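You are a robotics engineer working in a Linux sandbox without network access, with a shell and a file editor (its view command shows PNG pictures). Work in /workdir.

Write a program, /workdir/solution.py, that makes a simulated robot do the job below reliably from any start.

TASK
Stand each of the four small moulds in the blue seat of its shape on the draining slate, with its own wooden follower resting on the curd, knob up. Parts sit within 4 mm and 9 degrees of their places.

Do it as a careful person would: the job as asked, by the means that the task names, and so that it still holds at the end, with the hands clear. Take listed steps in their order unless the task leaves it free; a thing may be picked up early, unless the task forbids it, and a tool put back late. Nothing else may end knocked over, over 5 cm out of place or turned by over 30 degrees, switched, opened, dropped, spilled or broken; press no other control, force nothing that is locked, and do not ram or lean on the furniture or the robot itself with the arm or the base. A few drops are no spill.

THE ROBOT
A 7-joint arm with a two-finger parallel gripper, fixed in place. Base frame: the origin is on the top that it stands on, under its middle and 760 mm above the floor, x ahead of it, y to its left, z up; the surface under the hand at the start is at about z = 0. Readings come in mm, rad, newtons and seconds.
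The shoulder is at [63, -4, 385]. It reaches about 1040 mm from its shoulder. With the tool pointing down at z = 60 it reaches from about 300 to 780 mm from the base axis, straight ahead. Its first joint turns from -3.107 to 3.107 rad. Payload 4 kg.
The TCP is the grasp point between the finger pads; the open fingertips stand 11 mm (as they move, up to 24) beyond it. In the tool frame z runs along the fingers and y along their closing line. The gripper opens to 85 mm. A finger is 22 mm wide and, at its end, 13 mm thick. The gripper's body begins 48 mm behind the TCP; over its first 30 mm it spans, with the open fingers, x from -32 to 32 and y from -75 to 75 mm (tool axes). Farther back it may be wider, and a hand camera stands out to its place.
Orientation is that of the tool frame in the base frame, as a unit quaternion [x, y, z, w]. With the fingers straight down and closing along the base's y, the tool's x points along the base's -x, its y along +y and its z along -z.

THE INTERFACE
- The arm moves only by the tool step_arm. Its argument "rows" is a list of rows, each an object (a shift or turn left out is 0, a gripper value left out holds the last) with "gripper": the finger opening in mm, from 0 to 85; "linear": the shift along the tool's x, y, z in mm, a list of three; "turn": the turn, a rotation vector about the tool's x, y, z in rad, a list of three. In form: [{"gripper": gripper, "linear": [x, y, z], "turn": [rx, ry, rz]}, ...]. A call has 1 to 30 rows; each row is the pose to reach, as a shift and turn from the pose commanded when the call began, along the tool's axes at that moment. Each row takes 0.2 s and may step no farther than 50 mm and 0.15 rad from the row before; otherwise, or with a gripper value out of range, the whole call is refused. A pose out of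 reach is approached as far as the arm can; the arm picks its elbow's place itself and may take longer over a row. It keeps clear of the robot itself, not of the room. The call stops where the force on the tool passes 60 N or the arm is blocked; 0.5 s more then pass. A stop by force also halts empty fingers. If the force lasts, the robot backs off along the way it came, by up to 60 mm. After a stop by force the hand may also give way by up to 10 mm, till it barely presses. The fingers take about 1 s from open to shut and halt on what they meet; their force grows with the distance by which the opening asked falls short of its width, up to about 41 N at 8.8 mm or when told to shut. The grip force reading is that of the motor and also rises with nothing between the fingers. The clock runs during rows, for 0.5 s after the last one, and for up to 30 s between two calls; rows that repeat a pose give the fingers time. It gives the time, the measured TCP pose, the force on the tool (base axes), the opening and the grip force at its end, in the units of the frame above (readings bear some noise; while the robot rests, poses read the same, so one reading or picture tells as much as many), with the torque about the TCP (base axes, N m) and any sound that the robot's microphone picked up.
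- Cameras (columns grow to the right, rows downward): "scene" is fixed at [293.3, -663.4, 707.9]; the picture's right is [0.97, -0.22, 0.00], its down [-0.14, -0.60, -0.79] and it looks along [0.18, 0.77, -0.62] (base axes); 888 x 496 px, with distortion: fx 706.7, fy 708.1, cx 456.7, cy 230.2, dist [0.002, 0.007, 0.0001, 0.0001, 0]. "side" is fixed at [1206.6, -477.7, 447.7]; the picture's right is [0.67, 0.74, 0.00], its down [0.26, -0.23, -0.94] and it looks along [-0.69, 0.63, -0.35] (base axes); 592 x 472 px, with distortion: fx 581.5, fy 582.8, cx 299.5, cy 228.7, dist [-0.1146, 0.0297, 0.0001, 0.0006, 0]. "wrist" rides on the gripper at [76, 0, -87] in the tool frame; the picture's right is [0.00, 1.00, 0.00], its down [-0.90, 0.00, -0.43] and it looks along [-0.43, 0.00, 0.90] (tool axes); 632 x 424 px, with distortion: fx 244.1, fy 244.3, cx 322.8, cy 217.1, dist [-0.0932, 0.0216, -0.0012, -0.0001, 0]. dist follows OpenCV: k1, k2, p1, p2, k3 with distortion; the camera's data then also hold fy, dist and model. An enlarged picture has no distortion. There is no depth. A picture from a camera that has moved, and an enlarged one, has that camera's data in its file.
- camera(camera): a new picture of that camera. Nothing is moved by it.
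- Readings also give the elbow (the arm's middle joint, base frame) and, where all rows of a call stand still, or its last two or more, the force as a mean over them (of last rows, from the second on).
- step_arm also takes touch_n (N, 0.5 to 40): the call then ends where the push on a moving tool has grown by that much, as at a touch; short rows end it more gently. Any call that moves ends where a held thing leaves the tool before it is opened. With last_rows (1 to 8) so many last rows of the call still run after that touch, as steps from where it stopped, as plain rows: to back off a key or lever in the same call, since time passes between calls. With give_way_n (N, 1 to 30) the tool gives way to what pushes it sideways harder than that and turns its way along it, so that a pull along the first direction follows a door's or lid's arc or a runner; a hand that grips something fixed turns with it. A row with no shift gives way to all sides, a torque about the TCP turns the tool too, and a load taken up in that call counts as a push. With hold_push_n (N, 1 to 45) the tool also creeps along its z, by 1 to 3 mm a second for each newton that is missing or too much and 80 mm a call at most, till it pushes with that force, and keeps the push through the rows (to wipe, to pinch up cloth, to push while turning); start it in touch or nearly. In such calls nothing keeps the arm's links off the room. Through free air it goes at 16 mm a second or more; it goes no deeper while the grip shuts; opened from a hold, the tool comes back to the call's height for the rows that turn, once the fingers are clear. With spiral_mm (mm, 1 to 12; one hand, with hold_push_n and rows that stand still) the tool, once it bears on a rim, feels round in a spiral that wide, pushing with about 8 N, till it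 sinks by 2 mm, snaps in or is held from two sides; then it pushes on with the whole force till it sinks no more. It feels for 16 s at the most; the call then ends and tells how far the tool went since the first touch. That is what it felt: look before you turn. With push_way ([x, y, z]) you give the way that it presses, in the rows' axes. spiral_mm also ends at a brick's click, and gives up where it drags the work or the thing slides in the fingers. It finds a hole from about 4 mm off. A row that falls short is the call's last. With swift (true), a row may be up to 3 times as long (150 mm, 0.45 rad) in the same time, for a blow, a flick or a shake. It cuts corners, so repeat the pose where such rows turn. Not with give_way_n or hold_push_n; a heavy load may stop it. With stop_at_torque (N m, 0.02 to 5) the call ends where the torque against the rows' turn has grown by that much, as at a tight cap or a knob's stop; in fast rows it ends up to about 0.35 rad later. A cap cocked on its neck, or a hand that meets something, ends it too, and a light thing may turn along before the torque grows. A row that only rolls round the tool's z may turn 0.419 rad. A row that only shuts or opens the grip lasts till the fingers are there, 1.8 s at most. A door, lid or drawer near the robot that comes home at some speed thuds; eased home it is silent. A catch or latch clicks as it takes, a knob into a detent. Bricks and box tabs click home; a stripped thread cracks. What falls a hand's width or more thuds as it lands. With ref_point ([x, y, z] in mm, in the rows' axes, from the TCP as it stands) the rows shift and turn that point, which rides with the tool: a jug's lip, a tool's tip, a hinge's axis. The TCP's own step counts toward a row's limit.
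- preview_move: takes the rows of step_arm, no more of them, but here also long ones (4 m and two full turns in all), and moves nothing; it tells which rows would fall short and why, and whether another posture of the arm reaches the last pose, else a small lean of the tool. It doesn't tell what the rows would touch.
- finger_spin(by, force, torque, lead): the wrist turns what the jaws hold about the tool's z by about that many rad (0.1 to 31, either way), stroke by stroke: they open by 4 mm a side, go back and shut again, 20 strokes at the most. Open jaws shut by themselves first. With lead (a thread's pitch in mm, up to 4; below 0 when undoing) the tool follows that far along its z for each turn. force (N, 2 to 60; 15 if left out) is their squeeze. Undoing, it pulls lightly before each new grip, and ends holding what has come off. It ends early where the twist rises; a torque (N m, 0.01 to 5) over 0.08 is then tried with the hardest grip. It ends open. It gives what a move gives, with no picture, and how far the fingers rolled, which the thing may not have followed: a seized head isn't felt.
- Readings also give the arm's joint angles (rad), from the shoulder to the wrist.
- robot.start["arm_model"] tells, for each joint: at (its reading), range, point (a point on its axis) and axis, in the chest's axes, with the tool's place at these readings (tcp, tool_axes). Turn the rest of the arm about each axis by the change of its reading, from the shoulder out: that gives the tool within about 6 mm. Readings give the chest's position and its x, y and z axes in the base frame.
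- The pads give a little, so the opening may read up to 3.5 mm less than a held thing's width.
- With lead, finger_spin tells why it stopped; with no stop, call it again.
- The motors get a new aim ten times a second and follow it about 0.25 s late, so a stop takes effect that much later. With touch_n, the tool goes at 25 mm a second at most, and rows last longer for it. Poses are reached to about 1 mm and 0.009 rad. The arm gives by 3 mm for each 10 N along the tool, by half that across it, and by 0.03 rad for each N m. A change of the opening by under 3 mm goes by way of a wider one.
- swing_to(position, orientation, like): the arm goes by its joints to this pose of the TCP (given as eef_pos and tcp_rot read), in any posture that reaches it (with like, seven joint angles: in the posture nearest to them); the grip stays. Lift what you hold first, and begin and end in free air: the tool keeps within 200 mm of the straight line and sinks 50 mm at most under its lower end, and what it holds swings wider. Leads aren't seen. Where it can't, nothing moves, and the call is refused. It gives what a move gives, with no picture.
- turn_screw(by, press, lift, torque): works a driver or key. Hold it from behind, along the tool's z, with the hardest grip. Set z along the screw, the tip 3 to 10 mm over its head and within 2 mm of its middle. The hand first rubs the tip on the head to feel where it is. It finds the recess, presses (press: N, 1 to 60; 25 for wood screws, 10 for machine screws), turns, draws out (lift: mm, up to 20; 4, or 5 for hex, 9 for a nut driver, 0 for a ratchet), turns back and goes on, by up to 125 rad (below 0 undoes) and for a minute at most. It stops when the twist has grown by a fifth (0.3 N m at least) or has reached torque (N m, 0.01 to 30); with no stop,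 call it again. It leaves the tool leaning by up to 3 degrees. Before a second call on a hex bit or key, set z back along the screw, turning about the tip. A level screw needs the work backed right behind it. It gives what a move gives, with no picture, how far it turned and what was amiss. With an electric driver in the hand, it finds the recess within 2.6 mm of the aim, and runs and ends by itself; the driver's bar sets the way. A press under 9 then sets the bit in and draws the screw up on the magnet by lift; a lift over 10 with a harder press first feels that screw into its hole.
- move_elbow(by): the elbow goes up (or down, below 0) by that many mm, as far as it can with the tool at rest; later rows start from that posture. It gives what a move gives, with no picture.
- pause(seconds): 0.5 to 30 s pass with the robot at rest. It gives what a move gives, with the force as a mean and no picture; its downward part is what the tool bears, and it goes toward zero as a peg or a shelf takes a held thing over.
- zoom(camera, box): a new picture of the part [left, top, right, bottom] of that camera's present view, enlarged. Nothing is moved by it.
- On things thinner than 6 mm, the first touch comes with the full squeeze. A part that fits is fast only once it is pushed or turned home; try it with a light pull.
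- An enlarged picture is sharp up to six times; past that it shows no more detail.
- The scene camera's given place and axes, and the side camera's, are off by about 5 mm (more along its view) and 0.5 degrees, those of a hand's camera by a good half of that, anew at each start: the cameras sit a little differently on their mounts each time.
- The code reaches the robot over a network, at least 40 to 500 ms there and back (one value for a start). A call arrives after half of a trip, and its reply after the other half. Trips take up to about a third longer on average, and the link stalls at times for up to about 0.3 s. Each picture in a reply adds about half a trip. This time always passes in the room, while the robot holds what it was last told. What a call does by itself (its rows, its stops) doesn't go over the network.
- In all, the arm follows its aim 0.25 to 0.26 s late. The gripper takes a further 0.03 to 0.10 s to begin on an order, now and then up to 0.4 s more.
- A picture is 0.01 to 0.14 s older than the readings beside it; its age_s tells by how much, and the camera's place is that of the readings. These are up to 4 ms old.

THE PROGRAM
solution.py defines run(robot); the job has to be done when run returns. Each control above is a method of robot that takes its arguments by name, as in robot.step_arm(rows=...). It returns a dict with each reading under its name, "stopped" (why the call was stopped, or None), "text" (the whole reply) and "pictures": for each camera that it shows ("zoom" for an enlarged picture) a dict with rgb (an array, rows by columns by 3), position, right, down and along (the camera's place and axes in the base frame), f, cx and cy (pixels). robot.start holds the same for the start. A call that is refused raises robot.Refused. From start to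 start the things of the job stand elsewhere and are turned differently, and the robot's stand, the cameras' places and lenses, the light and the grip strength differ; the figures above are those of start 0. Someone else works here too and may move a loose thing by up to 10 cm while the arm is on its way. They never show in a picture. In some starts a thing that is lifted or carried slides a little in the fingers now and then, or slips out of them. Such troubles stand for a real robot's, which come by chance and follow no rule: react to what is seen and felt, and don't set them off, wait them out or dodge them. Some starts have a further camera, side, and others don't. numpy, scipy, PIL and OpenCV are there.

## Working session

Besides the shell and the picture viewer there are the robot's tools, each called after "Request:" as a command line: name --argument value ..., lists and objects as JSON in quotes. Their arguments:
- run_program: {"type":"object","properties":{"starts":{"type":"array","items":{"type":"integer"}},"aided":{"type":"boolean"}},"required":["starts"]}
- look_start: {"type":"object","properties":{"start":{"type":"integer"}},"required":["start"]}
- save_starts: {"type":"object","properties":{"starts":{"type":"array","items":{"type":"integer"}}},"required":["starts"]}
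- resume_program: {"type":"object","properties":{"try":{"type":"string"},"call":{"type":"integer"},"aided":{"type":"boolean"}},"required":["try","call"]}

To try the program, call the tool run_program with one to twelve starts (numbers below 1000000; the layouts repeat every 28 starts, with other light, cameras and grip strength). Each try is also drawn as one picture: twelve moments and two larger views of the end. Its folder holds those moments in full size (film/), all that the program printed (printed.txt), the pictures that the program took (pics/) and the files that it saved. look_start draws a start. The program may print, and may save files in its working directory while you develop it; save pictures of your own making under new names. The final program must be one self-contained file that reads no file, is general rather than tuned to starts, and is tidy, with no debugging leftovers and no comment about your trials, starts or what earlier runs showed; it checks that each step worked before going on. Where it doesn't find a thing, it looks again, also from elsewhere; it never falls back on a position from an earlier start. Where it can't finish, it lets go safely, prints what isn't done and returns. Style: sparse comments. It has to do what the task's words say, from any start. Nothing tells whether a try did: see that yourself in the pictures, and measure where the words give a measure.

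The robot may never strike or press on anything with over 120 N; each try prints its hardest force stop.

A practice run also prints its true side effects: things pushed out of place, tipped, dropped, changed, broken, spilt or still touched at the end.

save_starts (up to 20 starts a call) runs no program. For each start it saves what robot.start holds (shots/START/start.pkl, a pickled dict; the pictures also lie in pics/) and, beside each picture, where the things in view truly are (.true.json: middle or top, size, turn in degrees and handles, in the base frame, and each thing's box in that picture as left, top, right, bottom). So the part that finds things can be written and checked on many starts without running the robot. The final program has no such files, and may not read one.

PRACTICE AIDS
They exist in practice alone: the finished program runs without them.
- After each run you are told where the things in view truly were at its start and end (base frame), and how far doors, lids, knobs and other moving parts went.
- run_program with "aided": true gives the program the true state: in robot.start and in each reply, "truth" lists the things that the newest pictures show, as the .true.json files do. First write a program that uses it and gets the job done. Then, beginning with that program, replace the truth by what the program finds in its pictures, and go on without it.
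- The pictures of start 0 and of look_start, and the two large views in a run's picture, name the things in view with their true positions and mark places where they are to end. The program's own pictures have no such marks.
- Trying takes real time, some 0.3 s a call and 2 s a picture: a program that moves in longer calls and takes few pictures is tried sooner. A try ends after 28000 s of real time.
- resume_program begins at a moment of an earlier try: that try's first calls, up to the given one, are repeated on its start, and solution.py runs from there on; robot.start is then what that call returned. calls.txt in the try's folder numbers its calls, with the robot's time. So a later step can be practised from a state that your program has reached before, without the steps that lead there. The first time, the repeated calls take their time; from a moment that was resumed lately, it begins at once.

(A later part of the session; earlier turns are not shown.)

```bash
cd /workdir && cat src/1_geometry.py src/2_vision.py
```

```text
"""Stand four cheese moulds in their seats on the slate and lay each one's follower on its curd.

Lengths are in mm, poses are 4x4 matrices in the base frame. A part's origin is the middle of its foot.
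"""
from collections import Counter, namedtuple
from contextlib import suppress
from functools import lru_cache
from itertools import islice, product
from operator import itemgetter

import cv2
import numpy as np
from scipy.ndimage import maximum_filter
from scipy.spatial import ConvexHull
from scipy.spatial.transform import Rotation

UP = np.array([0.0, 0.0, 1.0])
inverse = np.linalg.inv
norm = np.linalg.norm
first = itemgetter(0)


# Geometry

def unit(v):
    return v / np.maximum(norm(v, axis=-1, keepdims=True), 1e-12)


def wrap(angle):
    return (angle + np.pi) % (2 * np.pi) - np.pi


def turn(vector):
    return cv2.Rodrigues(np.array(vector, float))[0]


def turn_between(a, b):
    return Rotation.from_matrix(b[:3, :3] @ a[:3, :3].T).as_rotvec()


def pose(rotation, position):
    m = np.eye(4)
    m[:3, :3], m[:3, 3] = rotation, position
    return m


def upright(x, y, z, yaw):
    return pose(turn(yaw * UP), (x, y, z))


def shifted(m, by):
    return pose(m[:3, :3], m[:3, 3] + by)


def apply(m, points):
    return points @ m[:3, :3].T + m[:3, 3]


def yaw_of(m):
    return np.arctan2(m[1, 0] - m[0, 1], m[0, 0] + m[1, 1])


def tilt_of(m):
    return np.degrees(np.arccos(np.clip(m[2, 2], -1, 1)))


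def apart(a, b):
    return norm(a[:2, 3] - b[:2, 3])


def lattice(*spans):
    return np.stack(np.meshgrid(*spans), -1).reshape(-1, len(spans))


def circle(count, turns=1):
    """Angles evenly spread over a full turn, or over one of its equal shares."""
    return np.linspace(0, 2 * np.pi / turns, max(1, round(count / turns)), endpoint=False)


def level(angle):
    return np.array([np.cos(angle), np.sin(angle), 0.0])


def repeated(corner, times):
    z = np.array([complex(*p) for p in corner])
    z = np.concatenate([z * np.exp(2j * np.pi * k / times) for k in range(times)])
    return np.c_[z.real, z.imag]


def mirrored(half):
    return np.array(half + [(-x, y) for x, y in half[-2:0:-1]])


def ring(polygon, grow, z):
    along = unit(np.roll(polygon, -1, 0) - polygon)
    out = np.c_[along[:, 1], -along[:, 0]]
    before = np.roll(out, 1, 0)
    mitre = (out + before) / (1 + (out * before).sum(1))[:, None]
    return np.c_[polygon + grow * mitre, np.full(len(polygon), z)]


def loft(polygon, profile):
    return np.array([ring(polygon, grow, z) for grow, z in profile])


def box(low, high):
    (x0, y0, z0), (x1, y1, z1) = np.minimum(low, high), np.maximum(low, high)
    return loft(np.array([(x0, y0), (x1, y0), (x1, y1), (x0, y1)], float), [(0, z0), (0, z1)])


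class Solid:
    """A body made of lofts (stacks of rings). A hollow loft ends inside itself, on a floor whose edge shows."""

    def __init__(self, lofts, hollow=False, capped=True, spacing=2.0):
        edges, triangles = [], []
        for rings in lofts:
            ahead = np.roll(rings, -1, 1)
            n = rings.shape[1]
            sides = unit(np.cross((ahead - rings)[:-1], rings[1:] - rings[:-1]))
            faces = [np.tile(-UP, (n, 1)), *sides, np.tile(-UP if hollow else UP, (n, 1))]
            for k in range(len(rings)):
                edges += zip(rings[k], ahead[k], faces[k + 1], faces[k])
            for k in range(len(rings) - 1):
                edges += zip(rings[k], rings[k + 1], np.roll(sides[k], 1, 0), sides[k])
                triangles += [*zip(rings[k], ahead[k], ahead[k + 1]), *zip(rings[k], ahead[k + 1], rings[k + 1])]
            if capped:
                triangles += zip(ahead[0], rings[0], [rings[0].mean(0)] * n)
                triangles += zip(rings[-1], ahead[-1], [rings[-1].mean(0)] * n)
        self.triangles = np.array(triangles)
        self.vertices = np.concatenate([rings.reshape(-1, 3) for rings in lofts])
        self.middle = (self.vertices.min(0) + self.vertices.max(0)) / 2
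        self.radius = norm(self.vertices - self.middle, axis=1).max()
        self.planes = np.unique(ConvexHull(self.vertices).equations.round(3), axis=0)
        a, b, left, right = map(np.array, zip(*edges))
        length = norm(b - a, axis=1)
        counts = np.maximum(1, np.round(length / spacing)).astype(int)
        edge = np.repeat(np.arange(len(a)), counts)
        share = np.concatenate([(np.arange(c) + 0.5) / c for c in counts])[:, None]
        self.points = a[edge] * (1 - share) + b[edge] * share
        self.tangents, self.lengths = unit(b - a)[edge], (length / counts)[edge]
        self.left, self.right = left[edge], right[edge]

    def contour(self, where, eye, screens=None):
        """The outline seen from the eye: points, outward directions across the line of sight, lengths."""
        sight = (eye - where[:3, 3]) @ where[:3, :3] - self.points
        front = np.einsum('ij,ij->i', sight, self.left) > 0
        keep = front != (np.einsum('ij,ij->i', sight, self.right) > 0)
        points = apply(where, self.points[keep])
        tangents = self.tangents[keep] @ where[:3, :3].T * np.where(front[keep], 1, -1)[:, None]
        across = np.cross(tangents, unit(eye - points))
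        lengths, across = self.lengths[keep] * norm(across, axis=1), unit(across)
        triangles = apply(where, self.triangles)
        if screens is not None:
            triangles = np.concatenate([triangles, screens])
        seen = ~hidden(points + 0.05 * across, eye, triangles)
        return points[seen], across[seen], lengths[seen]

    def resting(self, rotation, place):
        """The pose with this rotation that has the middle over the place and the lowest point as high as it."""
        return pose(rotation, place - np.r_[(rotation @ self.middle)[:2], (self.vertices @ rotation[2]).min()])

    def distance(self, where, points, top=np.inf):
        """From the nearest of the points to the body's hull, cut off at this height; below 0 inside."""
        local = (points - where[:3, 3]) @ where[:3, :3]
        return np.maximum((local @ self.planes[:, :3].T + self.planes[:, 3]).max(1), local[:, 2] - top).min()


def hidden(points, eye, triangles):
    a, b, c = (triangles - eye).transpose(1, 0, 2)
    bc = np.cross(b, c)
    volume = np.einsum('ij,ij->i', a, bc)
    facing = volume < -1e-3
    a, b, c, scale = a[facing], b[facing], c[facing], volume[facing, None]
    u, v, w = ((points - eye) @ (side / scale).T for side in (bc[facing], np.cross(c, a), np.cross(a, b)))
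    return ((u > 0) & (v > 0) & (w > 0) & (u + v + w > 1.003)).any(1)


# The things of the job

OUTLINES = {
    'heart': mirrored([(0, -30.7), (6.9, -26.8), (23.9, -4.9), (28.4, 5.1), (27.9, 15.1), (21.9, 23.0),
                       (14.0, 25.6), (7.1, 23.6), (0, 19.1)]),
    'round': repeated([(27.9, 0)], 20),
    'triangle': repeated([(9.5, 24.4), (3.8, 29.2), (-3.8, 29.2), (-9.5, 24.4)], 3),
    'square': repeated([(25.4, 17.5), (23.1, 23.1), (17.5, 25.4)], 4),
}
SYMMETRY = {'heart': 1, 'round': 20, 'triangle': 3, 'square': 4}
SEAT_PLACE = {'heart': -118.5, 'round': -39.5, 'triangle': 39.5, 'square': 118.5}
SLATE_TOP, SEAT_TOP, MOULD_TOP, CURD, KNOB_RADIUS = 13.6, 23.0, 48.0, 33.0, 9.0
LIP = {'mould': SEAT_TOP - SLATE_TOP, 'follower': MOULD_TOP - CURD}
HOLE_ROWS = np.array([12.8, 22.2, 31.0])
MOULD_PROFILE = [(0, 0), (0, 47.7), (-0.8, MOULD_TOP), (-2.9, 45.7), (-2.9, CURD)]
SEAT_PROFILE = [(5.6, 13.3), (5.6, 22.5), (4.4, SEAT_TOP), (1.1, 19.8), (1.1, 13.3)]
PLATE_PROFILE = [(-4.1, 0.3), (-4.1, 8.7)]
KNOB = loft(repeated([(KNOB_RADIUS + 0.1, 0)], 16), [(-1.0, 8.7), (0, 22), (0, 35), (-2.4, 39)])

SOLIDS = {}
for _shape, _outline in OUTLINES.items():
    SOLIDS[_shape, 'mould'] = Solid([loft(_outline, MOULD_PROFILE)], hollow=True)
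    SOLIDS[_shape, 'follower'] = Solid([loft(_outline, PLATE_PROFILE), KNOB])
KNOB_FACE = Solid([KNOB[-1] + [[-0.1 * UP], [0 * UP]]], spacing=1.0)
SEATS = Solid([loft(OUTLINES[s] + (u, 0), SEAT_PROFILE) for s, u in SEAT_PLACE.items()], hollow=True, capped=False)
SLATE = Solid([box((-160, -44, 0), (160, 44, SEAT_TOP))])


def symmetries(name):
    return circle(SYMMETRY[name[0]])
# Vision

SIGHTED = {'mould': 0.6, 'follower': 0.5}
LOCATED = {'mould': 0.72, 'follower': 0.52}
SEATED = {'mould': 0.6, 'follower': 0.55}
LEANING = {'mould': 13, 'follower': 22}
COARSE, FINE = (0.7, 0.9), (0.5, 0.5)


def fingertip(opening):
    """How far the fingertips stand beyond the TCP."""
    return np.sqrt(57.15 ** 2 - (opening / 2 - 5.5) ** 2) - 33.0


def hand_boxes(opening, body=32):
    half, tip = opening / 2, fingertip(opening)
    boxes = [((-body, -75, -80), (body, 75, -48))]
    for side in (-1, 1):
        boxes += [((-11.5, side * half, tip - 38), (11.5, side * (half + 14), tip)),
                  ((-18, side * (half + 1), tip - 75), (18, side * (half + 33), tip - 38))]
    return boxes


def hand_triangles(tool, opening):
    return apply(tool, Solid([box(*b) for b in hand_boxes(opening, body=22)], spacing=100).triangles)


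def blur(image, sigma):
    return cv2.GaussianBlur(image, (0, 0), sigma)


class View:
    """A picture in log colours, with its camera and with what is known to stand in front of the scene."""

    def __init__(self, picture, mount_error=np.zeros(6), screens=np.zeros((0, 3, 3))):
        self.picture, self.screens = picture, screens
        self.image = np.log(picture['rgb'].astype(np.float32) + 20)
        self.focal = np.array([picture['f'], picture.get('fy', picture['f'])])
        self.centre = np.array([picture['cx'], picture['cy']])
        self.dist = np.array(picture.get('dist', np.zeros(5)), float)
        self.remount(mount_error)

    def remount(self, error):
        axes = np.array([self.picture[k] for k in ('right', 'down', 'along')], float).T
        self.eye, self.axes = self.picture['position'] + axes @ error[:3], axes @ turn(error[3:])

    def project(self, points):
        local = (points - self.eye) @ self.axes
        x, y = (np.clip(local[..., k] / np.maximum(local[..., 2], 1e-3), -3, 3) for k in (0, 1))
        k1, k2, p1, p2, k3 = self.dist
        r = x * x + y * y
        gain = 1 + r * (k1 + r * (k2 + r * k3))
        bent = [x * gain + 2 * p1 * x * y + p2 * (r + 2 * x * x), y * gain + p1 * (r + 2 * y * y) + 2 * p2 * x * y]
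        return np.stack(bent, -1) * self.focal + self.centre

    def frames(self, points, margin=2):
        pixel = self.project(points)
        return ((pixel > margin) & (pixel < np.array(self.image.shape[1::-1]) - 1 - margin)).all(-1)

    def shows(self, points):
        return self.frames(points) & ~hidden(points, self.eye, self.screens)

    def sample(self, points):
        pixel = self.project(points).astype(np.float32)
        return cv2.remap(self.image, pixel[..., 0], pixel[..., 1], cv2.INTER_LINEAR, borderMode=cv2.BORDER_REPLICATE)

    def grain(self, point):
        """Millimetres to a pixel at the point."""
        return (point - self.eye) @ self.axes[:, 2] / self.focal[0]

    def plan(self, z, step):
        """The plane at this height, as far as the arm reaches and the picture shows: points, colours, what is seen."""
        span = np.arange(-1.3, 1.3, step / (self.eye[2] - z)) * (self.eye[2] - z)
        points = np.stack(np.broadcast_arrays(self.eye[0] + span, self.eye[1] + span[:, None], z), -1)
        seen = self.frames(points) & (norm(points[..., :2], axis=-1) < 1100)
        seen[seen] = self.shows(points[seen])
        x, y, w, h = cv2.boundingRect(seen.astype(np.uint8))
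        crop = np.s_[y:y + max(h, 2), x:x + max(w, 2)]
        return points[crop], self.sample(points[crop]), seen[crop]


class Patch:
    """The directions of the sharp edges round a point, for sliding outlines over."""

    def __init__(self, view, centre, radius, step, slack):
        self.view, self.centre, self.step = view, centre, max(step, 0.7 * view.grain(centre))
        self.ahead = unit(centre - view.eye)
        right = unit(np.cross(view.axes[:, 1], self.ahead))
        self.axes = np.array([right, np.cross(self.ahead, right)])
        self.half = int(radius / self.step)
        span = np.arange(-self.half, self.half + 1) * self.step
        grid = centre + span[:, None] * self.axes[0] + span[:, None, None] * self.axes[1]
        colours = view.sample(grid)
        sharp = blur(colours, 0.8) - 0.6 * blur(colours, 2.5)
        slope = np.gradient(sharp, axis=1) + 1j * np.gradient(sharp, axis=0)
        doubled = (slope * slope).sum(2)
        size = np.abs(doubled)
        field = doubled / (size + max(4 * np.median(size), 0.008 ** 2)) * view.frames(grid)
        self.field = blur(np.dstack([field.real, field.imag]).astype(np.float32), max(slack / self.step, 0.3))

    def cells(self, points):
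        rays = points - self.view.eye
        rays = rays * (norm(self.centre - self.view.eye) / (rays @ self.ahead))[:, None]
        return np.round(rays @ self.axes.T / self.step).astype(int)

    def scores(self, solid, where, n):
        """How well the body's outline lies on edges (1 for sharp ones all round), slid by up to n cells each way."""
        points, across, lengths = solid.contour(where, self.view.eye)
        cells = self.cells(points) + self.half - n
        keep = ((cells >= 0) & (cells <= 2 * (self.half - n))).all(1) & self.view.shows(points)
        doubled = unit(across[keep] @ self.axes.T) @ (1, 1j)
        doubled = doubled * doubled * lengths[keep] / max(lengths[keep].sum(), 0.7 * lengths.sum())
        windows = np.lib.stride_tricks.sliding_window_view(self.field, (2 * n + 1, 2 * n + 1), axis=(0, 1))
        weights = np.c_[doubled.real, doubled.imag].astype(np.float32)
        return np.tensordot(weights, windows[cells[keep, 1], cells[keep, 0]], 2)

    def match(self, solid, where, reach=0.0, keep_height=True):
        """The best score of the body within reach of this pose, and its pose there."""
        n = int(reach / self.step)
        scores = self.scores(solid, where, n)
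        row, column = np.unravel_index(scores.argmax(), scores.shape)
        shift = (np.array([column, row]) - n) * self.step @ self.axes
        if keep_height:
            shift = shift - self.ahead * shift[2] / self.ahead[2]
        return float(scores.max()), shifted(where, shift)


def edge_offsets(view, solid, where, reach):
    """For points of the outline: how far outward the picture's edge lies, and how much that is to be trusted."""
    points, across, lengths = solid.contour(where, view.eye, view.screens)
    keep = view.frames(points, 4)
    points, across, lengths = points[keep], across[keep], lengths[keep]
    if len(points) < 10:
        return points, across, np.zeros(len(points)), np.zeros(len(points))
    fine = max(0.2, 0.7 * view.grain(points.mean(0)), reach / 12)
    reach, step = max(reach, 2.5 * fine), 0.7 * fine
    count = int(reach / step) + 10
    s = np.arange(-count, count + 1) * step
    along = unit(np.cross(across, points - view.eye))[:, None]
    lines = points[:, None] + s[:, None] * across[:, None]
    profile = sum(view.sample(lines + k * along) for k in (-0.7, 0, 0.7)) / 3
    narrow, wide = (cv2.GaussianBlur(profile, (0, 1), k * fine / step, sigmaY=0.01) for k in (1, 4))
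    strength = norm(np.gradient(narrow - 0.7 * wide, axis=1), axis=2)
    peak = (strength >= np.roll(strength, 1, 1)) & (strength > np.roll(strength, -1, 1)) & (np.abs(s) <= reach)
    best = np.argmax(peak * strength * np.exp(-(s / reach) ** 2), 1).clip(1, len(s) - 2)
    rows = np.arange(len(points))
    a, b, c = (strength[rows, best + k] for k in (-1, 0, 1))
    offsets = s[best] + step * np.clip(0.5 * (a - c) / np.minimum(a - 2 * b + c, -1e-9), -1, 1)
    trust = lengths * peak[rows, best] * b / (b + 0.5 * np.median(b) + 1e-6) / (1 + (offsets / (0.35 * reach)) ** 2)
    return points, across, offsets, trust


STANDING = (10, 10, 0.05, 0.02, 0.02, 10)
LOOSE = (10, 10, 10, 10, 10, 10)


def refine(solid, where, views, spread=STANDING, reaches=(1.8, 1.4, 1, 0.8), axes=np.eye(3)):
    """Fits the pose to the edges. The spread says how far it may stray, in mm and degrees about the axes."""
    stiffness = np.diag(1 / (np.array(spread) * np.repeat([1, np.pi / 180], 3)) ** 2)
    strayed = np.zeros(6)
    for reach in reaches:
        pivot = apply(where, solid.middle)
        normal, pull = stiffness.copy(), -stiffness @ strayed
        for view in views:
            points, across, offsets, trust = edge_offsets(view, solid, where, reach)
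            jacobian = np.c_[across @ axes, np.cross(points - pivot, across) @ axes]
            normal += jacobian.T @ (jacobian * trust[:, None])
            pull += jacobian.T @ (trust * offsets)
        step = np.linalg.solve(normal, pull)
        strayed += step
        rotation = turn(axes @ step[3:])
        where = pose(rotation, pivot + axes @ step[:3] - rotation @ pivot) @ where
    return where


def agreement(view, solid, where):
    return Patch(view, apply(where, solid.middle), solid.radius + 4, *FINE).match(solid, where)[0]


def brown_share(view, solid, where):
    """How much of the outline has brown just inside it."""
    points, across, lengths = solid.contour(where, view.eye, view.screens)
    if not len(points):
        return 0.0
    red, green, _ = view.sample((points - 1.5 * across)[None])[0].T
    return np.average(np.clip((red - green - 0.08) / 0.1, 0, 1), weights=lengths)


def evidence(patch, name, where):
    """How well the picture bears the pose out. A mould's edges can pass for a follower's, but not its knob or colour."""
    score = patch.match(SOLIDS[name], where, 1.1)[0]
    if name[1] == 'mould':
        return score
    return (2 * score + patch.match(KNOB_FACE, where, 2.1)[0] + brown_share(patch.view, SOLIDS[name], where)) / 4


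def track(view, solid, where, reach, spread=STANDING):
    """The body's pose within reach of this one, at the same height and tilt."""
    patch = Patch(view, apply(where, solid.middle), solid.radius + reach + 8, *COARSE)
    return refine(solid, patch.match(solid, where, reach)[1], [view], spread)


def seating(view, name, home):
    """Fits the part down in its home, and leaning on the rim: the evidence for either, and the former pose."""
    solid, lean = SOLIDS[name], LEANING[name[1]]
    coarse, fine = (Patch(view, apply(home, solid.middle), solid.radius + 25, *grain) for grain in (COARSE, FINE))
    down = refine(solid, coarse.match(solid, home, 4)[1], [view], (10, 10, 3, 3, 3, 10))
    rivals = [0.0]
    for way in circle(8):
        where = solid.resting(turn(np.radians(lean) * level(way)) @ home[:3, :3], apply(home, solid.middle * (1, 1, 0)))
        where = refine(solid, coarse.match(solid, where, 9)[1], [view], (10, 10, 3, 6, 6, 10), (3, 2.2, 1.6, 1.2, 0.9))
        if tilt_of(where) > 0.57 * lean:
            rivals.append(evidence(fine, name, where))
    return evidence(fine, name, down), max(rivals), down


def holding_pose(view, name, tool, expected, reach):
    """The pose of a held part, which may have slid or swung about the pads."""
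    solid = SOLIDS[name]
    coarse, fine = (Patch(view, apply(expected, solid.middle), 55 + reach, *grain) for grain in (COARSE, FINE))
    tries = []
    for swing, sunk in product(np.radians(np.arange(-4, 5)) * reach, (-3, 0, 3, 6, 10)):
        where = shifted(tool @ pose(turn((0, swing, 0)), 0) @ inverse(tool) @ expected, -sunk * UP)
        _, moved = coarse.match(solid, where, reach, keep_height=False)
        strayed = 0.15 * abs(swing) + 0.003 * (abs(sunk) + norm((moved - where)[:3, 3]))
        tries.append((evidence(coarse, name, moved) - strayed, moved))
    starts = [expected] + [where for _, where in sorted(tries, key=first)[-3:]]
    fits = [refine(solid, where, [view], (4, 0.7, 4, 0.7, 6, 4), axes=tool[:3, :3]) for where in starts]
    scores = [evidence(fine, name, where) for where in fits] + np.array([0.02, 0, 0, 0])
    return fits[scores.argmax()] if scores.max() > 0.35 else expected


def calibrate(views, slate):
    """The slate's pose and the hand camera's mounting error, from views of the seats from several sides."""
    spread = np.array([30, 30, 1.5, 0.002, 0.002, 0.2, 4, 4, 4, 0.008, 0.008, 0.008])
    stiffness, state = np.diag(1 / spread ** 2), np.zeros(12)
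    where = slate
    for reach in (12, 10, 8):
        normal, pull = stiffness.copy(), -stiffness @ state
        for view in views:
            # Each view is fitted by itself first, so that the mounting error cannot pair wrong edges.
            _, own = Patch(view, apply(where, SEATS.middle), 170, 0.8, 1.0).match(SEATS, where, reach)
            own = refine(SEATS, own, [view], (10, 10, 5, 0.5, 0.5, 2), (2.5, 1.5, 1))
            points, across, offsets, trust = edge_offsets(view, SEATS, own, 1.0)
            offsets = offsets + ((points - apply(where @ inverse(own), points)) * across).sum(1)
            jacobian = np.c_[across, np.cross(points - where[:3, 3], across),
                             -across @ view.axes, -np.cross(points - view.eye, across) @ view.axes]
            normal += jacobian.T @ (jacobian * trust[:, None])
            pull += jacobian.T @ (trust * offsets)
        state += np.linalg.solve(normal, pull)
        where = pose(turn(state[3:6]) @ slate[:3, :3], slate[:3, 3] + state[:3])
        for view in views:
            view.remount(state[6:])
    return where, state[6:]


def find_slate(view):
    """The likeliest pose of the row of blue seats, and the share of it that shows."""
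    step, half = 2.5, 66
    points, colours, seen = view.plan(20.0, step)
    blue = np.clip((colours[..., 2] - colours[..., 0] - 0.3) / 0.3, 0, 1) * seen
    if blue.sum() < 50:
        return 0.0, None
    x, y, w, h = cv2.boundingRect((blue > 0.5).astype(np.uint8))
    blue = blur(np.pad(blue[y:y + h, x:x + w], half + 20).astype(np.float32), 1.0)
    rings = [ring(OUTLINES[shape] + (u, 0), 3.3, 0) for shape, u in SEAT_PLACE.items()]
    best = 0.0, None
    for yaw in np.radians(np.arange(0, 360, 3)):
        drawing = np.zeros((2 * half + 1, 2 * half + 1), np.float32)
        corners = [np.round(16 * (apply(upright(0, 0, 0, yaw), r)[:, :2] / step + half)).astype(np.int32) for r in rings]
        drawing = blur(cv2.polylines(drawing, corners, True, 1.0, 2, shift=4), 1.0)
        kernel = drawing - blur(drawing, 5.0)
        _, score, _, (column, row) = cv2.minMaxLoc(cv2.matchTemplate(blue, kernel / (kernel * drawing).sum(), cv2.TM_CCORR))
        if score > best[0]:
            best = score, upright(*(points[0, 0, :2] + step * np.array([x + column - 20, y + row - 20])), 0, yaw)
    return best


def blobs(view, kind, count=10):
    """Places where the colours hint at a pale mould or at a dark follower."""
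    step = 3.0
    points, colours, seen = view.plan(32.0 if kind == 'mould' else 15.0, step)
    paleness, light = colours[..., 2] - colours[..., 0], colours.mean(2)
    if kind == 'mould':
        hint, usable = np.minimum(paleness, 0) + 0.4 * light, seen & (paleness < 0.25)
    else:
        hint, usable = -light, seen & (paleness < -0.12)
    weight = usable.astype(np.float32)
    near, far = (blur(hint * weight, s / step) / (blur(weight, s / step) + 1e-4) for s in (12, 35))
    contrast = (near - far) * blur(weight, 10 / step) ** 2 * seen
    peaks = (contrast == maximum_filter(contrast, 9)) & (contrast > 0.04)
    return points[peaks][np.argsort(-contrast[peaks])[:count]]


def coloured_like(view, name, where):
    """Whether the mould's rim is whiter, or the follower's plate browner and darker, than the ground round it."""
    shape, kind = name
    own = ring(OUTLINES[shape], -1.2, MOULD_TOP) if kind == 'mould' else ring(0.6 * OUTLINES[shape], 0, 8.7)
    own, ground = (np.median(view.sample(apply(where, p)[None])[0], 0) for p in (own, ring(OUTLINES['round'], 17, 0)))
    paleness, lighter = own[2] - own[0], (own - ground).mean()
    return paleness < 0.12 and lighter > 0.1 if kind == 'mould' else paleness < -0.2 and lighter < -0.2


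def identify(view, kind, place, reach):
    """The best upright fit of a part of this kind near the place: its score, name and pose."""
    patch = Patch(view, place + 22 * UP, reach + 48, 1.0, 1.0)
    tries = []
    for shape, turns in SYMMETRY.items():
        yaws = circle(36 if turns < 10 else 1, turns)
        matches = [(*patch.match(SOLIDS[shape, kind], upright(*place, yaw), reach), (shape, kind)) for yaw in yaws]
        tries += sorted(matches, key=first, reverse=True)[:2]
    fits = [(0.0, None, None)]
    for score, where, name in tries:
        if score > max(0.7 * max(map(first, tries)), 0.35):
            turned = (where @ upright(0, 0, 0, yaw) for yaw in np.radians([-6, -3, 0, 3, 6]))
            _, where = max((patch.match(SOLIDS[name], w, 8) for w in turned), key=first)
            where = refine(SOLIDS[name], where, [view])
            fits.append((agreement(view, SOLIDS[name], where), name, where))
    return max(fits, key=first)


def spot(view, kind, table):
    """The parts of this kind that stand on the table in the picture."""
    found = []
    for point in blobs(view, kind):
        if all(norm(point[:2] - where[:2, 3]) > 35 for _, _, where in found):
            score, name, where = identify(view, kind, np.r_[point[:2], table], 26)
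            if score > SIGHTED[kind] and coloured_like(view, name, where):
                found.append((score, name, where))
    return found


def right_way_round(views, shape, where):
    """A mould's outline is the same from both ends, but its drain holes lie nearer to its foot."""
    corners = ring(OUTLINES[shape], 0, 0)
    sides = np.roll(corners, -1, 0) - corners
    wall = np.concatenate([a + np.arange(0, 1, 0.4 / norm(side))[:, None] * side for a, side in zip(corners, sides)])
    outward = unit(np.cross(np.gradient(wall, axis=0), UP)) @ where[:3, :3].T
    heights = np.arange(0, MOULD_TOP + 0.1, 0.4)
    grid = apply(where, wall + heights[:, None, None] * UP)
    speckle = np.zeros(len(heights))
    for view in views:
        facing = np.clip((outward * unit(view.eye - grid[0])).sum(1) - 0.15, 0, 1)
        light = view.sample(grid).mean(2)
        filled = np.minimum(*(cv2.morphologyEx(light, cv2.MORPH_CLOSE, np.ones(size)) for size in ((1, 13), (13, 1))))
        speckle += np.minimum(filled - light, 0.3) ** 2 @ facing
    rows = np.abs(heights[:, None] - HOLE_ROWS).min(1) < 1.7
    flip = pose(np.diag([-1.0, 1, -1]), MOULD_TOP * UP)
    return where if speckle @ rows >= speckle[::-1] @ rows else where @ flip


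def brownness(view, solid, where):
    a, b, c = apply(where, solid.triangles).transpose(1, 0, 2)
    middles = (a + b + c) / 3
    areas = np.maximum((np.cross(b - a, c - a) * unit(view.eye - middles)).sum(1), 0)
    colours = view.sample(middles[None])[0]
    return np.average(colours[:, 0] - colours[:, 2], weights=areas)


def locate(views, name, base, overlap):
    """The best fit, in any attitude, of a part whose lowest point is near the base: its score and pose."""
    solid, centre = SOLIDS[name], base + 22 * UP
    patches = [Patch(view, centre, 90, 1.7, 1.7) for view in views]
    span = np.arange(-30, 31, 2.5)
    shifts = lattice(span, span, np.arange(-15, 19, 3.0))
    shifts = shifts[norm(shifts[:, :2], axis=1) < 31]
    cells = [patch.cells(centre + shifts) for patch in patches]
    reaches = [np.abs(c).max() for c in cells]
    indices = [(c + n) @ (1, 2 * n + 1) for c, n in zip(cells, reaches)]
    tries = []
    # Moulds are tried foot up only: that outline fits them whichever end shows.
    for tilt in np.radians(np.arange(90 if name[1] == 'mould' else 0, 181, 15)):
        for way, yaw in product(circle(24 * np.sin(tilt)), circle(24, SYMMETRY[name[0]])):
            where = solid.resting(turn(tilt * level(way)) @ turn(yaw * UP), base)
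            total = sum(patch.scores(solid, where, n).take(k) for patch, n, k in zip(patches, reaches, indices))
            tries.append((total.max(), shifted(where, shifts[total.argmax()])))
    fits = [(0.0, np.eye(4))]
    possible = (where for _, where in sorted(tries, key=first, reverse=True) if overlap(name, where) < 9)
    for where in islice(possible, 50):
        where = refine(solid, where, views, LOOSE, (5, 4, 3, 2.2, 1.6, 1.2, 1))
        coloured = name[1] == 'mould' or np.mean([brownness(view, solid, where) for view in views]) > 0.25
        if coloured and overlap(name, where) < 6:
            fits.append((np.mean([agreement(view, solid, where) for view in views]), where))
    score, where = max(fits, key=first)
    return score, right_way_round(views, name[0], where) if name[1] == 'mould' else where
```

```bash
cd /workdir && cat src/3_arm.py src/4_plan.py
```

```text
# The arm

SHOULDER = np.array([60.0, 0.0, 385.0])
WRIST_TO_TCP, FULL_STRETCH = 309.0, 726.0
DOWNWARD = np.diag([1.0, -1.0, -1.0])
STRAIGHT = np.zeros((2, 3))


def tool_rotation(heading, lean, roll=0.0):
    """Fingers down with the camera towards the heading; a lean swings the fingers that way."""
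    return turn(heading * UP) @ DOWNWARD @ turn((0, lean, 0)) @ turn((roll, 0, 0))


def tool_angles(tool):
    minus_heading, lean, roll = Rotation.from_matrix(DOWNWARD @ tool[:3, :3]).as_euler('ZYX')
    return -minus_heading, lean, roll


def bearing(point):
    return np.arctan2(point[1] - SHOULDER[1], point[0] - SHOULDER[0])


def polar(tool):
    """Radius, bearing, height, heading from that bearing, lean and roll."""
    heading, lean, roll = tool_angles(tool)
    p = tool[:3, 3]
    return np.array([norm((p - SHOULDER)[:2]), bearing(p), p[2], wrap(heading - bearing(p)), lean, roll])


def from_polar(radius, angle, height, twist, lean, roll=0.0):
    place = (SHOULDER[0] + radius * np.cos(angle), SHOULDER[1] + radius * np.sin(angle), height)
    return pose(tool_rotation(angle + twist, lean, roll), place)


def at_least(coordinates, height):
    return np.r_[coordinates[:2], max(coordinates[2], height), coordinates[3:]]


def stretch(tool):
    return norm(tool[:3, 3] - WRIST_TO_TCP * tool[:3, 2] - SHOULDER)


def bulge(bend, share):
    return 3 * share * (1 - share) * ((1 - share) * bend[0] + share * bend[1])


def sweep(start, goal, pace, bend=STRAIGHT):
    """Poses from start to goal round the shoulder, eased at both ends. The bend draws either half aside."""
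    def at(share):
        return shifted(from_polar(*(start + (goal - start) * share)), bulge(bend, share))

    fine = np.array([at(share) for share in np.linspace(0, 1, 31)])
    efforts = [max(norm((b - a)[:3, 3]) / pace, norm(turn_between(a, b)) / 0.125, 1e-9) for a, b in zip(fine, fine[1:])]
    progress = np.r_[0, np.cumsum(efforts)]
    steps = [1] if progress[-1] < 1 else np.r_[0.5, np.ones(int(progress[-1])), 0.6, 0.25]
    shares = np.interp(np.cumsum(steps) / np.sum(steps), progress / progress[-1], np.linspace(0, 1, 31))
    return [at(share) for share in shares]


class Arm:
    def __init__(self, robot):
        self.robot = robot
        self.reading = robot.start
        self.aim = self.tool
        self.lens = robot.start['pictures']['wrist']
        axes = np.array([self.lens[k] for k in ('right', 'down', 'along')]).T
        self.camera_in_tool = inverse(self.tool) @ pose(axes, self.lens['position'])
        self.mount_error = np.zeros(6)

    @property
    def tool(self):
        return pose(Rotation.from_quat(self.reading['tcp_rot']).as_matrix(), self.reading['eef_pos'])

    @property
    def opening(self):
        return self.reading['grip_width']

    def follow(self, poses, opening=None, **options):
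        """Runs through the poses; gives the reason if the arm was stopped."""
        for k in range(0, len(poses), 30):
            chunk, rows = poses[k:k + 30], []
            for target in chunk:
                step = inverse(self.aim) @ target
                rows.append({'linear': step[:3, 3].tolist(), 'turn': turn_between(np.eye(4), step).tolist()})
                if opening is not None:
                    rows[-1]['gripper'] = float(np.clip(opening, 0, 85))
            self.reading = self.robot.step_arm(rows=rows, **options)
            miss = self.tool[:3, 3] - chunk[-1][:3, 3]
            twist = turn_between(chunk[-1], self.tool)
            if self.reading['stopped'] or norm(miss) > 6 or norm(twist) > 0.04:
                self.aim = self.tool
                return self.reading['stopped'] or 'fell short'
            # The tool wanders a little round its aim, so a reading only nudges the estimate of it.
            self.aim = pose(turn(0.4 * twist) @ chunk[-1][:3, :3], chunk[-1][:3, 3] + 0.3 * miss)
        return None

    def here(self):
        now = polar(self.aim)
        last_joint = self.reading['joint angles'][6]
        if abs(now[3]) > 2.6 and now[3] * last_joint < 0:
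            now[3] += 2 * np.pi * np.sign(last_joint)
        return now

    def wound_up(self):
        joints = np.abs(self.reading['joint angles'])
        return joints[2] > 1.1 or joints[4] > 2.0 or joints[6] > 3.0

    def line(self, goal, pace=20.0, **options):
        shift, twist = goal[:3, 3] - self.aim[:3, 3], turn_between(self.aim, goal)
        count = int(max(norm(shift) / pace, norm(twist) / 0.1)) + 1
        shares = np.arange(1, count + 1) / count
        return self.follow([pose(turn(s * twist) @ self.aim[:3, :3], self.aim[:3, 3] + s * shift) for s in shares],
                           **options)

    def rise(self, by):
        """Straight up; the first try may end at once if a thing has just left the fingers."""
        goal = shifted(self.aim, max(by, 0) * UP)
        return self.line(goal, 30) and self.line(goal, 30)

    def travel(self, goal, height, pace=40.0, bend=STRAIGHT, **options):
        """Up to the height, across, and down to the goal."""
        start, end = self.here(), polar(goal)
        up, over = at_least(start, height), at_least(end, height)
        poses = sweep(start, up, pace) + sweep(up, over, pace, bend) + sweep(over, end, pace)
        return self.follow(poses, **options)

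    def swing(self, goal):
        """To the goal by the joints, with the elbow up and the wrist unwound; stays put if there is no such way."""
        _, angle, _, twist, _, _ = polar(goal)
        with suppress(self.robot.Refused):
            self.reading = self.robot.swing_to(position=goal[:3, 3].tolist(),
                                               orientation=Rotation.from_matrix(goal[:3, :3]).as_quat().tolist(),
                                               like=[float(angle), 0.5, 0.0, 1.5, 0.0, 0.8, float(twist)])
            self.aim = self.tool

    def grip(self, opening):
        self.reading = self.robot.step_arm(rows=[{'gripper': float(np.clip(opening, 0, 85))}])

    def viewpoint(self, point, distance, heading, lean, slant=0.0):
        """The tool pose that has the camera this far from the point, slanted off the vertical towards the heading."""
        rotation = tool_rotation(heading, lean)
        way = np.sin(slant) * level(heading) + np.cos(slant) * UP
        return pose(rotation, point + distance * way - rotation @ self.camera_in_tool[:3, 3])

    def zoom(self, point, radius):
        camera = self.tool @ self.camera_in_tool
        right, down, along = camera[:3, :3].T
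        whole = View({**self.lens, 'position': camera[:3, 3], 'right': right, 'down': down, 'along': along})
        pixels = whole.project(point + radius * np.array([right, -right, down, -down]))
        size = np.array(self.lens['rgb'].shape[1::-1])
        half = np.clip(np.ptp(pixels, axis=0) / 2, 36, size / 2)
        middle = np.clip((pixels.min(0) + pixels.max(0)) / 2, half, size - half)
        corners = [int(v) for v in np.r_[middle - half, middle + half]]
        return self.robot.zoom(camera='wrist', box=corners)['pictures']['zoom']

    def photograph(self):
        return self.robot.camera(camera='wrist')['pictures']['wrist']
# Planning

JAW_LINES = {'heart': (0, 37.7, 90, -37.7), 'round': range(0, 180, 18), 'triangle': (90, 210, 330), 'square': (0, 90)}
KNOB_OUTLINE = repeated([(KNOB_RADIUS, 0)], 24)
LEANS = np.radians([0, 12, 23, 34, -12, -22])
RIGHTING_LEANS = np.radians(np.arange(-33, 56, 11))
GRIP_HEIGHTS = {'mould': (32.0, 18.0), 'follower': (30.0, 19.5)}
FALLS_UPRIGHT = {'mould': 25, 'follower': 40}
ON_ITS_SIDE = {'mould': 90, 'follower': 116}
FALLEN = 25
GAPE = 14.0
WRIST_BOXES = [((32, -18, -125), (100, 18, -76)), ((-60, -20, -124), (-32, 20, -80)),
               ((-40, -70, -132), (40, 70, -80)), ((-40, -50, -200), (82, 50, -132))]

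Grasp = namedtuple('Grasp', 'tool width doubt')
Plan = namedtuple('Plan', 'cost grasp target')
NO_PLAN = Plan(np.inf, None, None)


def jaws(outline, line):
    """The middle and the width of the outline between pads that close along the line."""
    extent = outline @ level(line)[:2]
    ends = [outline[np.abs(extent - end) < 0.6].mean(0) for end in (extent.min(), extent.max())]
    return np.mean(ends, 0), np.ptp(extent)


@lru_cache(None)
def grasps(name):
    """Ways to hold the upright part so that the fingers stay above the rim that it goes into."""
    shape, kind = name
    pads, lowest = GRIP_HEIGHTS[kind]
    found = []
    for line in np.radians(JAW_LINES[shape] if kind == 'mould' else range(0, 180, 15)):
        centre, width = jaws(OUTLINES[shape] if kind == 'mould' else KNOB_OUTLINE, line)
        for heading in (line - np.pi / 2, line + np.pi / 2):
            for lean in LEANS:
                rotation = tool_rotation(heading, lean)
                depth = (pads - lowest - 11 * abs(np.sin(lean))) / np.cos(lean)
                place = np.r_[centre, pads] + rotation[:, 2] * (depth - fingertip(width))
                found.append(Grasp(pose(rotation, place), width, 0))
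    return found


def fallen_grasps(name, where, floor):
    """Ways to hold the part as it lies, with the pads closing about along the axis that it has tipped over."""
    shape, kind = name
    sections = [(OUTLINES[shape], 27.0, 180)]
    if kind == 'follower':
        sections = [(KNOB_OUTLINE, 25.0, 95), (ring(OUTLINES[shape], -4.1, 0)[:, :2], 4.5, 180)]
    lines = [*np.radians(JAW_LINES[shape]), np.arctan2(where[2, 0], -where[2, 1])]
    found = []
    for (outline, pads, steepest), line in product(sections, lines):
        centre, width = jaws(outline, line)
        doubt = 0 if outline is KNOB_OUTLINE else 2 * (line == lines[-1]) + (kind == 'follower')
        middle, closing = apply(where, np.r_[centre, pads]), where[:3, :3] @ level(line)
        for side, lean in product((-1, 1), RIGHTING_LEANS) if abs(closing[2]) < 0.4 else ():
            down = unit(closing * closing[2] - UP)
            rotation = np.c_[np.cross(side * closing, down), side * closing, down] @ turn((0, lean, 0))
            room = middle[2] - floor - 3 - np.abs(rotation[2, :2]) @ (11.5, width / 2 + 20)
            depth = min(10, room / -rotation[2, 2])
            tool = inverse(where) @ pose(rotation, middle + rotation[:, 2] * (depth - fingertip(width)))
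            if depth > -2 and 180 - tilt_of(tool) < steepest:
                found.append(Grasp(tool, width, doubt + max(5 - depth, 0) / 2))
    return found


@lru_cache(None)
def hand_points(opening):
    """Points on the surface of the hand, in the tool's frame."""
    clouds = []
    for a, b in hand_boxes(opening) + WRIST_BOXES:
        grid = lattice(*(np.linspace(0, 1, int(size // 12) + 2) for size in np.abs(np.subtract(a, b))))
        clouds.append(a + grid[((grid == 0) | (grid == 1)).any(1)] * np.subtract(b, a))
    return np.concatenate(clouds)


def backed(tool, distance):
    return shifted(tool, -distance * tool[:3, 2])


def strain(tool):
    """How awkward the pose is for the arm and the camera; infinite if it or the way out of it is beyond reach."""
    reaches = [stretch(stop) for stop in (tool, backed(tool, 100), shifted(tool, 70 * UP))]
    twist = abs(wrap(np.arctan2(-tool[0, 1], tool[1, 1]) + np.pi - bearing(tool[:3, 3])))
    if min(reaches) < 240 or max(reaches) > 712 or twist > 2.65:
        return np.inf
    lean = ((180 - tilt_of(tool)) / 37) ** 2 + 3 * max(-tool[2, 0], 0)
    return lean + (twist / 1.7) ** 2 + max(max(reaches) - 660, 0) / 20 + max(330 - min(reaches), 0) / 50


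class Bench:
    """Where the slate and the parts were last seen, and what follows from that for the hand."""

    def __init__(self):
        self.slate = None
        self.places = {}
        self.last_seen = {}
        self.footprints = []
        self.open_side = 0
        self.shunned = []
        self.ignored = []

    @property
    def table(self):
        return self.slate[2, 3]

    def home(self, name):
        """Where the part belongs; a follower goes by its mould once that is seated."""
        shape, kind = name
        seat = self.slate @ upright(SEAT_PLACE[shape], 0, SLATE_TOP, 0)
        if kind == 'mould':
            return seat
        return (self.places[shape, 'mould'] if self.done((shape, 'mould')) else seat) @ upright(0, 0, CURD, 0)

    def due(self, name):
        return name[1] == 'mould' or self.done((name[0], 'mould'))

    def at_home(self, name, where):
        """A part that is level and down inside its rim has only about a millimetre of play, so height and tilt decide."""
        miss, turns = inverse(self.home(name)) @ where, SYMMETRY[name[0]]
        twist = np.degrees(wrap(turns * yaw_of(miss)) / turns)
        level_and_down = abs(miss[2, 3]) < 0.4 * LIP[name[1]] and tilt_of(miss) < 0.55 * LIP[name[1]]
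        return self.due(name) and level_and_down and norm(miss[:2, 3]) < 5.5 and abs(twist) < 10

    def done(self, name):
        return name in self.places and self.at_home(name, self.places[name])

    def on_table(self, name):
        return abs(self.places[name][2, 3] - self.table) < 3 and tilt_of(self.places[name]) < 3

    def middle(self, name):
        return apply(self.last_seen[name], SOLIDS[name].middle)

    def distance(self, name, points):
        """Over the table, from the part's middle to each point."""
        return norm(points[..., :2] - self.middle(name)[:2], axis=-1)

    def note(self, name, where):
        self.places[name] = self.last_seen[name] = where
        if self.on_table(name):
            self.footprints.append(where[:2, 3])

    def move_slate(self, slate):
        for name in [name for name in self.places if self.done(name)]:
            self.note(name, slate @ inverse(self.slate) @ self.places[name])
        self.slate = slate

    def screens(self, point, but):
        """The other parts that may hide what is at the point."""
        return [apply(where, SOLIDS[name].triangles) for name, where in self.places.items()
                if name != but and norm(where[:2, 3] - point[:2]) < 100]

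    def clearance(self, points, but):
        """The least distance from the points to the table, the slate and the other parts."""
        points = points[points[:, 2] < max(self.table + 130, points[:, 2].min() + 1)]
        gaps = [points[:, 2].min() - self.table, SLATE.distance(self.slate, points)]
        for name, where in self.places.items():
            near = points[norm(points[:, :2] - where[:2, 3], axis=1) < 75]
            if name not in (but, *self.ignored) and len(near):
                gaps.append(SOLIDS[name].distance(where, near))
        return min(gaps)

    def overlap(self, name, where):
        """How deep the part would be sunk in the table, the slate or a mould's curd."""
        points = apply(where, SOLIDS[name].vertices)
        gaps = [SOLIDS[other].distance(place, points, CURD) for other, place in self.places.items()
                if other != name and other[1] == 'mould']
        return -min(points[:, 2].min() - self.table, SLATE.distance(self.slate, points, SLATE_TOP), *gaps)

    def trespass(self, points):
        """How far the points reach into the unsurveyed space behind the slate, or round the robot's foot."""
        _, across, height = apply(inverse(self.slate), points).T
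        behind = -self.open_side * across
        return max(np.minimum(behind - 95, 170 - height).max(), np.minimum(behind - 15, 28 - height).max(),
                   np.minimum(175 - norm(points[:, :2], axis=1), 120 - height).max(), 0)

    def beyond_table(self, points):
        """How far the points lie outside the area in which things have been seen to stand on the table."""
        planes = ConvexHull(np.concatenate([apply(self.slate, SLATE.vertices[:4])[:, :2], self.footprints])).equations
        return (points[..., :2] @ planes[:, :2].T + planes[:, 2]).max(-1)

    def room(self, points, but):
        """The distance from each point to the nearest other part."""
        others = [self.distance(name, points) for name in self.places if name != but]
        return np.min(others + [np.full(points.shape[:-1], 500.0)], axis=0)

    def crowding(self, name, grasp, where):
        points = apply(where @ grasp.tool, hand_points(round(grasp.width + GAPE)))
        gap = self.clearance(points, name)
        return np.inf if gap < 1.5 else max(8 - gap, 0) / 2.5 + self.trespass(points) / 6

    def plan(self, name, source, ways, targets):
        """The easiest move from the source by one of these grasps; targets gives a grasp's (own cost, pose) pairs."""
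        options = []
        for k, grasp in enumerate(ways):
            tool = source @ grasp.tool
            failures = sum(apart(tool, other) < 20 and norm(turn_between(tool, other)) < 0.3 for other in self.shunned)
            cost = 4 * failures + grasp.doubt + strain(tool)
            if cost < np.inf:
                options += [(cost + own + strain(target @ grasp.tool), k, target) for own, target in targets(grasp)]
        at_source = lru_cache(None)(lambda k: self.crowding(name, ways[k], source))
        best = NO_PLAN
        for cost, k, target in sorted(options, key=first):
            if cost >= best.cost:
                break
            if cost + at_source(k) < best.cost:
                cost += at_source(k) + self.crowding(name, ways[k], target)
                best = min(best, Plan(cost, ways[k], target), key=first)
        return best

    def homeward(self, name, source):
        homes = [(0, self.home(name) @ upright(0, 0, 0, yaw)) for yaw in symmetries(name)]
        return self.plan(name, source, grasps(name), lambda _: homes)

    def free_spots(self, name, count=3):
        """Roomy places on the table in easy reach."""
        span = np.arange(-900, 900, 15.0)
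        grid = lattice(span, span, [self.table])
        room, aside = self.room(grid, name), self.open_side * apply(inverse(self.slate), grid)[:, 1]
        cost = np.abs(norm(grid, axis=1) - 560) / 100 + np.maximum(105 - room, 0) / 12
        cost += norm(grid - self.middle(name), axis=1) / 400
        usable = (room > 68) & (aside > 90) & (self.beyond_table(grid) < -5)
        spots = []
        for point in grid[usable][np.argsort(cost[usable])]:
            if all(norm(point - other) > 60 for other in spots):
                spots.append(point)
        return spots[:count]

    def aside(self, name, ways):
        stops = [(0, upright(*point, yaw)) for point, yaw in product(self.free_spots(name), circle(12))]
        return self.plan(name, self.places[name], ways, lambda _: stops)

    def detour(self, name, best):
        """A better move than the given one: to a free spot, turned so that another grasp takes it home from there."""
        source = self.places[name]
        for point, yaw in product(self.free_spots(name), circle(12)):
            stop = upright(*point, yaw)
            leg = self.plan(name, source, grasps(name), lambda _: [(3, stop)])
            if leg.cost < best.cost:
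                onward = self.homeward(name, stop).cost if self.due(name) else 0
                best = min(best, leg._replace(cost=leg.cost + onward), key=first)
        return best

    def righting(self, name):
        """To a free spot, so nearly upright that it falls on its foot; else on its side, with its top to the arm."""
        source, kind, spots = self.places[name], name[1], self.free_spots(name)

        def stops(grasp):
            for lean in RIGHTING_LEANS:
                attitude = tool_rotation(0, lean) @ grasp.tool[:3, :3].T
                left = tilt_of(attitude) / FALLS_UPRIGHT[kind]
                if left < 1 or abs(tilt_of(attitude) - ON_ITS_SIDE[kind]) < 12:
                    for point, yaw in product(spots, circle(12)):
                        stop = SOLIDS[name].resting(turn(yaw * UP) @ attitude, point)
                        yield left if left < 1 else 20 + 4 * stop[:3, 2] @ unit(point), stop

        ways = fallen_grasps(name, source, self.table)
        if SLATE.distance(self.slate, apply(source, SOLIDS[name].vertices)) < 25:
            ways += fallen_grasps(name, source, self.table + SEAT_TOP)
        return self.plan(name, source, ways, stops)

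    def next_move(self, name):
        source = self.places[name]
        if tilt_of(source) > FALLEN:
            return self.righting(name)
        best = NO_PLAN
        others = [other for other in self.places if other not in (name, *self.ignored) and not self.done(other)]
        if self.due(name) and all(self.distance(other, self.home(name)[:3, 3]) > 52 for other in others):
            best = self.homeward(name, source)
        elif self.on_table(name):
            return NO_PLAN
        best = self.detour(name, best) if best.cost > 7 else best
        return best if best.grasp or self.on_table(name) else self.righting(name)

    def making_room(self, name):
        """If it is other parts that keep the fingers from this one: the first of them to go, and its move."""
        ends = np.array([self.middle(name), self.home(name)[:3, 3]])
        distances = {other: self.distance(other, ends[0] if self.done(other) else ends).min()
                     for other in self.places if other != name}
        for limit in sorted(d + 10 for d in distances.values() if d < 100):
            self.ignored = blockers = [other for other, d in distances.items() if d < limit]
            freed = self.next_move(name).grasp
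            self.ignored = []
            if freed:
                other = max(blockers, key=lambda other: self.middle(other)[2])
                return other, self.aside(other, grasps(other)) if tilt_of(self.places[other]) < FALLEN else NO_PLAN
        return name, NO_PLAN

    def route(self, name, start, end):
        """How to bend the way of a carried part so that it passes over clear table, and how much of it does not."""
        shares = np.linspace(0, 1, 25)[:, None]
        direct = np.array([from_polar(*p)[:3, 3] for p in start + (end - start) * shares])
        pulls = lattice(*[np.arange(-240, 241, 60.0)] * 2, [0.0])
        ways = direct + bulge((pulls[:, None, None], pulls[None, :, None]), shares)
        along, across, _ = np.moveaxis(apply(inverse(self.slate), ways), -1, 0)
        off_slate = np.maximum(np.abs(along) - 160, self.open_side * across - 44)
        radius = norm((ways - SHOULDER)[..., :2], axis=-1)
        overreach = np.maximum(radius - max(start[0], end[0], 600), min(start[0], end[0], 400) - radius)
        hazard = (np.clip((62 - self.room(ways, name)) / 15, 0, 1.5) + np.clip((25 - off_slate) / 20, 0, 1)
                  + np.maximum(self.beyond_table(ways) + 10, 0) / 20 + np.maximum(overreach, 0) / 5)
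        cost = (norm(np.diff(ways, axis=2), axis=-1) * (0.15 + (hazard[..., 1:] + hazard[..., :-1]) / 2)).sum(-1)
        return pulls[list(np.unravel_index(cost.argmin(), cost.shape))], cost.min()

    def passing_height(self, start, end, bend, points, but):
        """The lowest height of the tool at which the points that ride with it clear everything on the way."""
        allowed = max(self.trespass(apply(from_polar(*p), points)) for p in (start, end))
        for height in np.arange(min(start[2], end[2]), 300, 6):
            clouds = [apply(tool, points) for tool in sweep(at_least(start, height), at_least(end, height), 25, bend)]
            if all(self.clearance(cloud, but) > 9 and self.trespass(cloud) <= allowed for cloud in clouds):
                return height
        return 300
```

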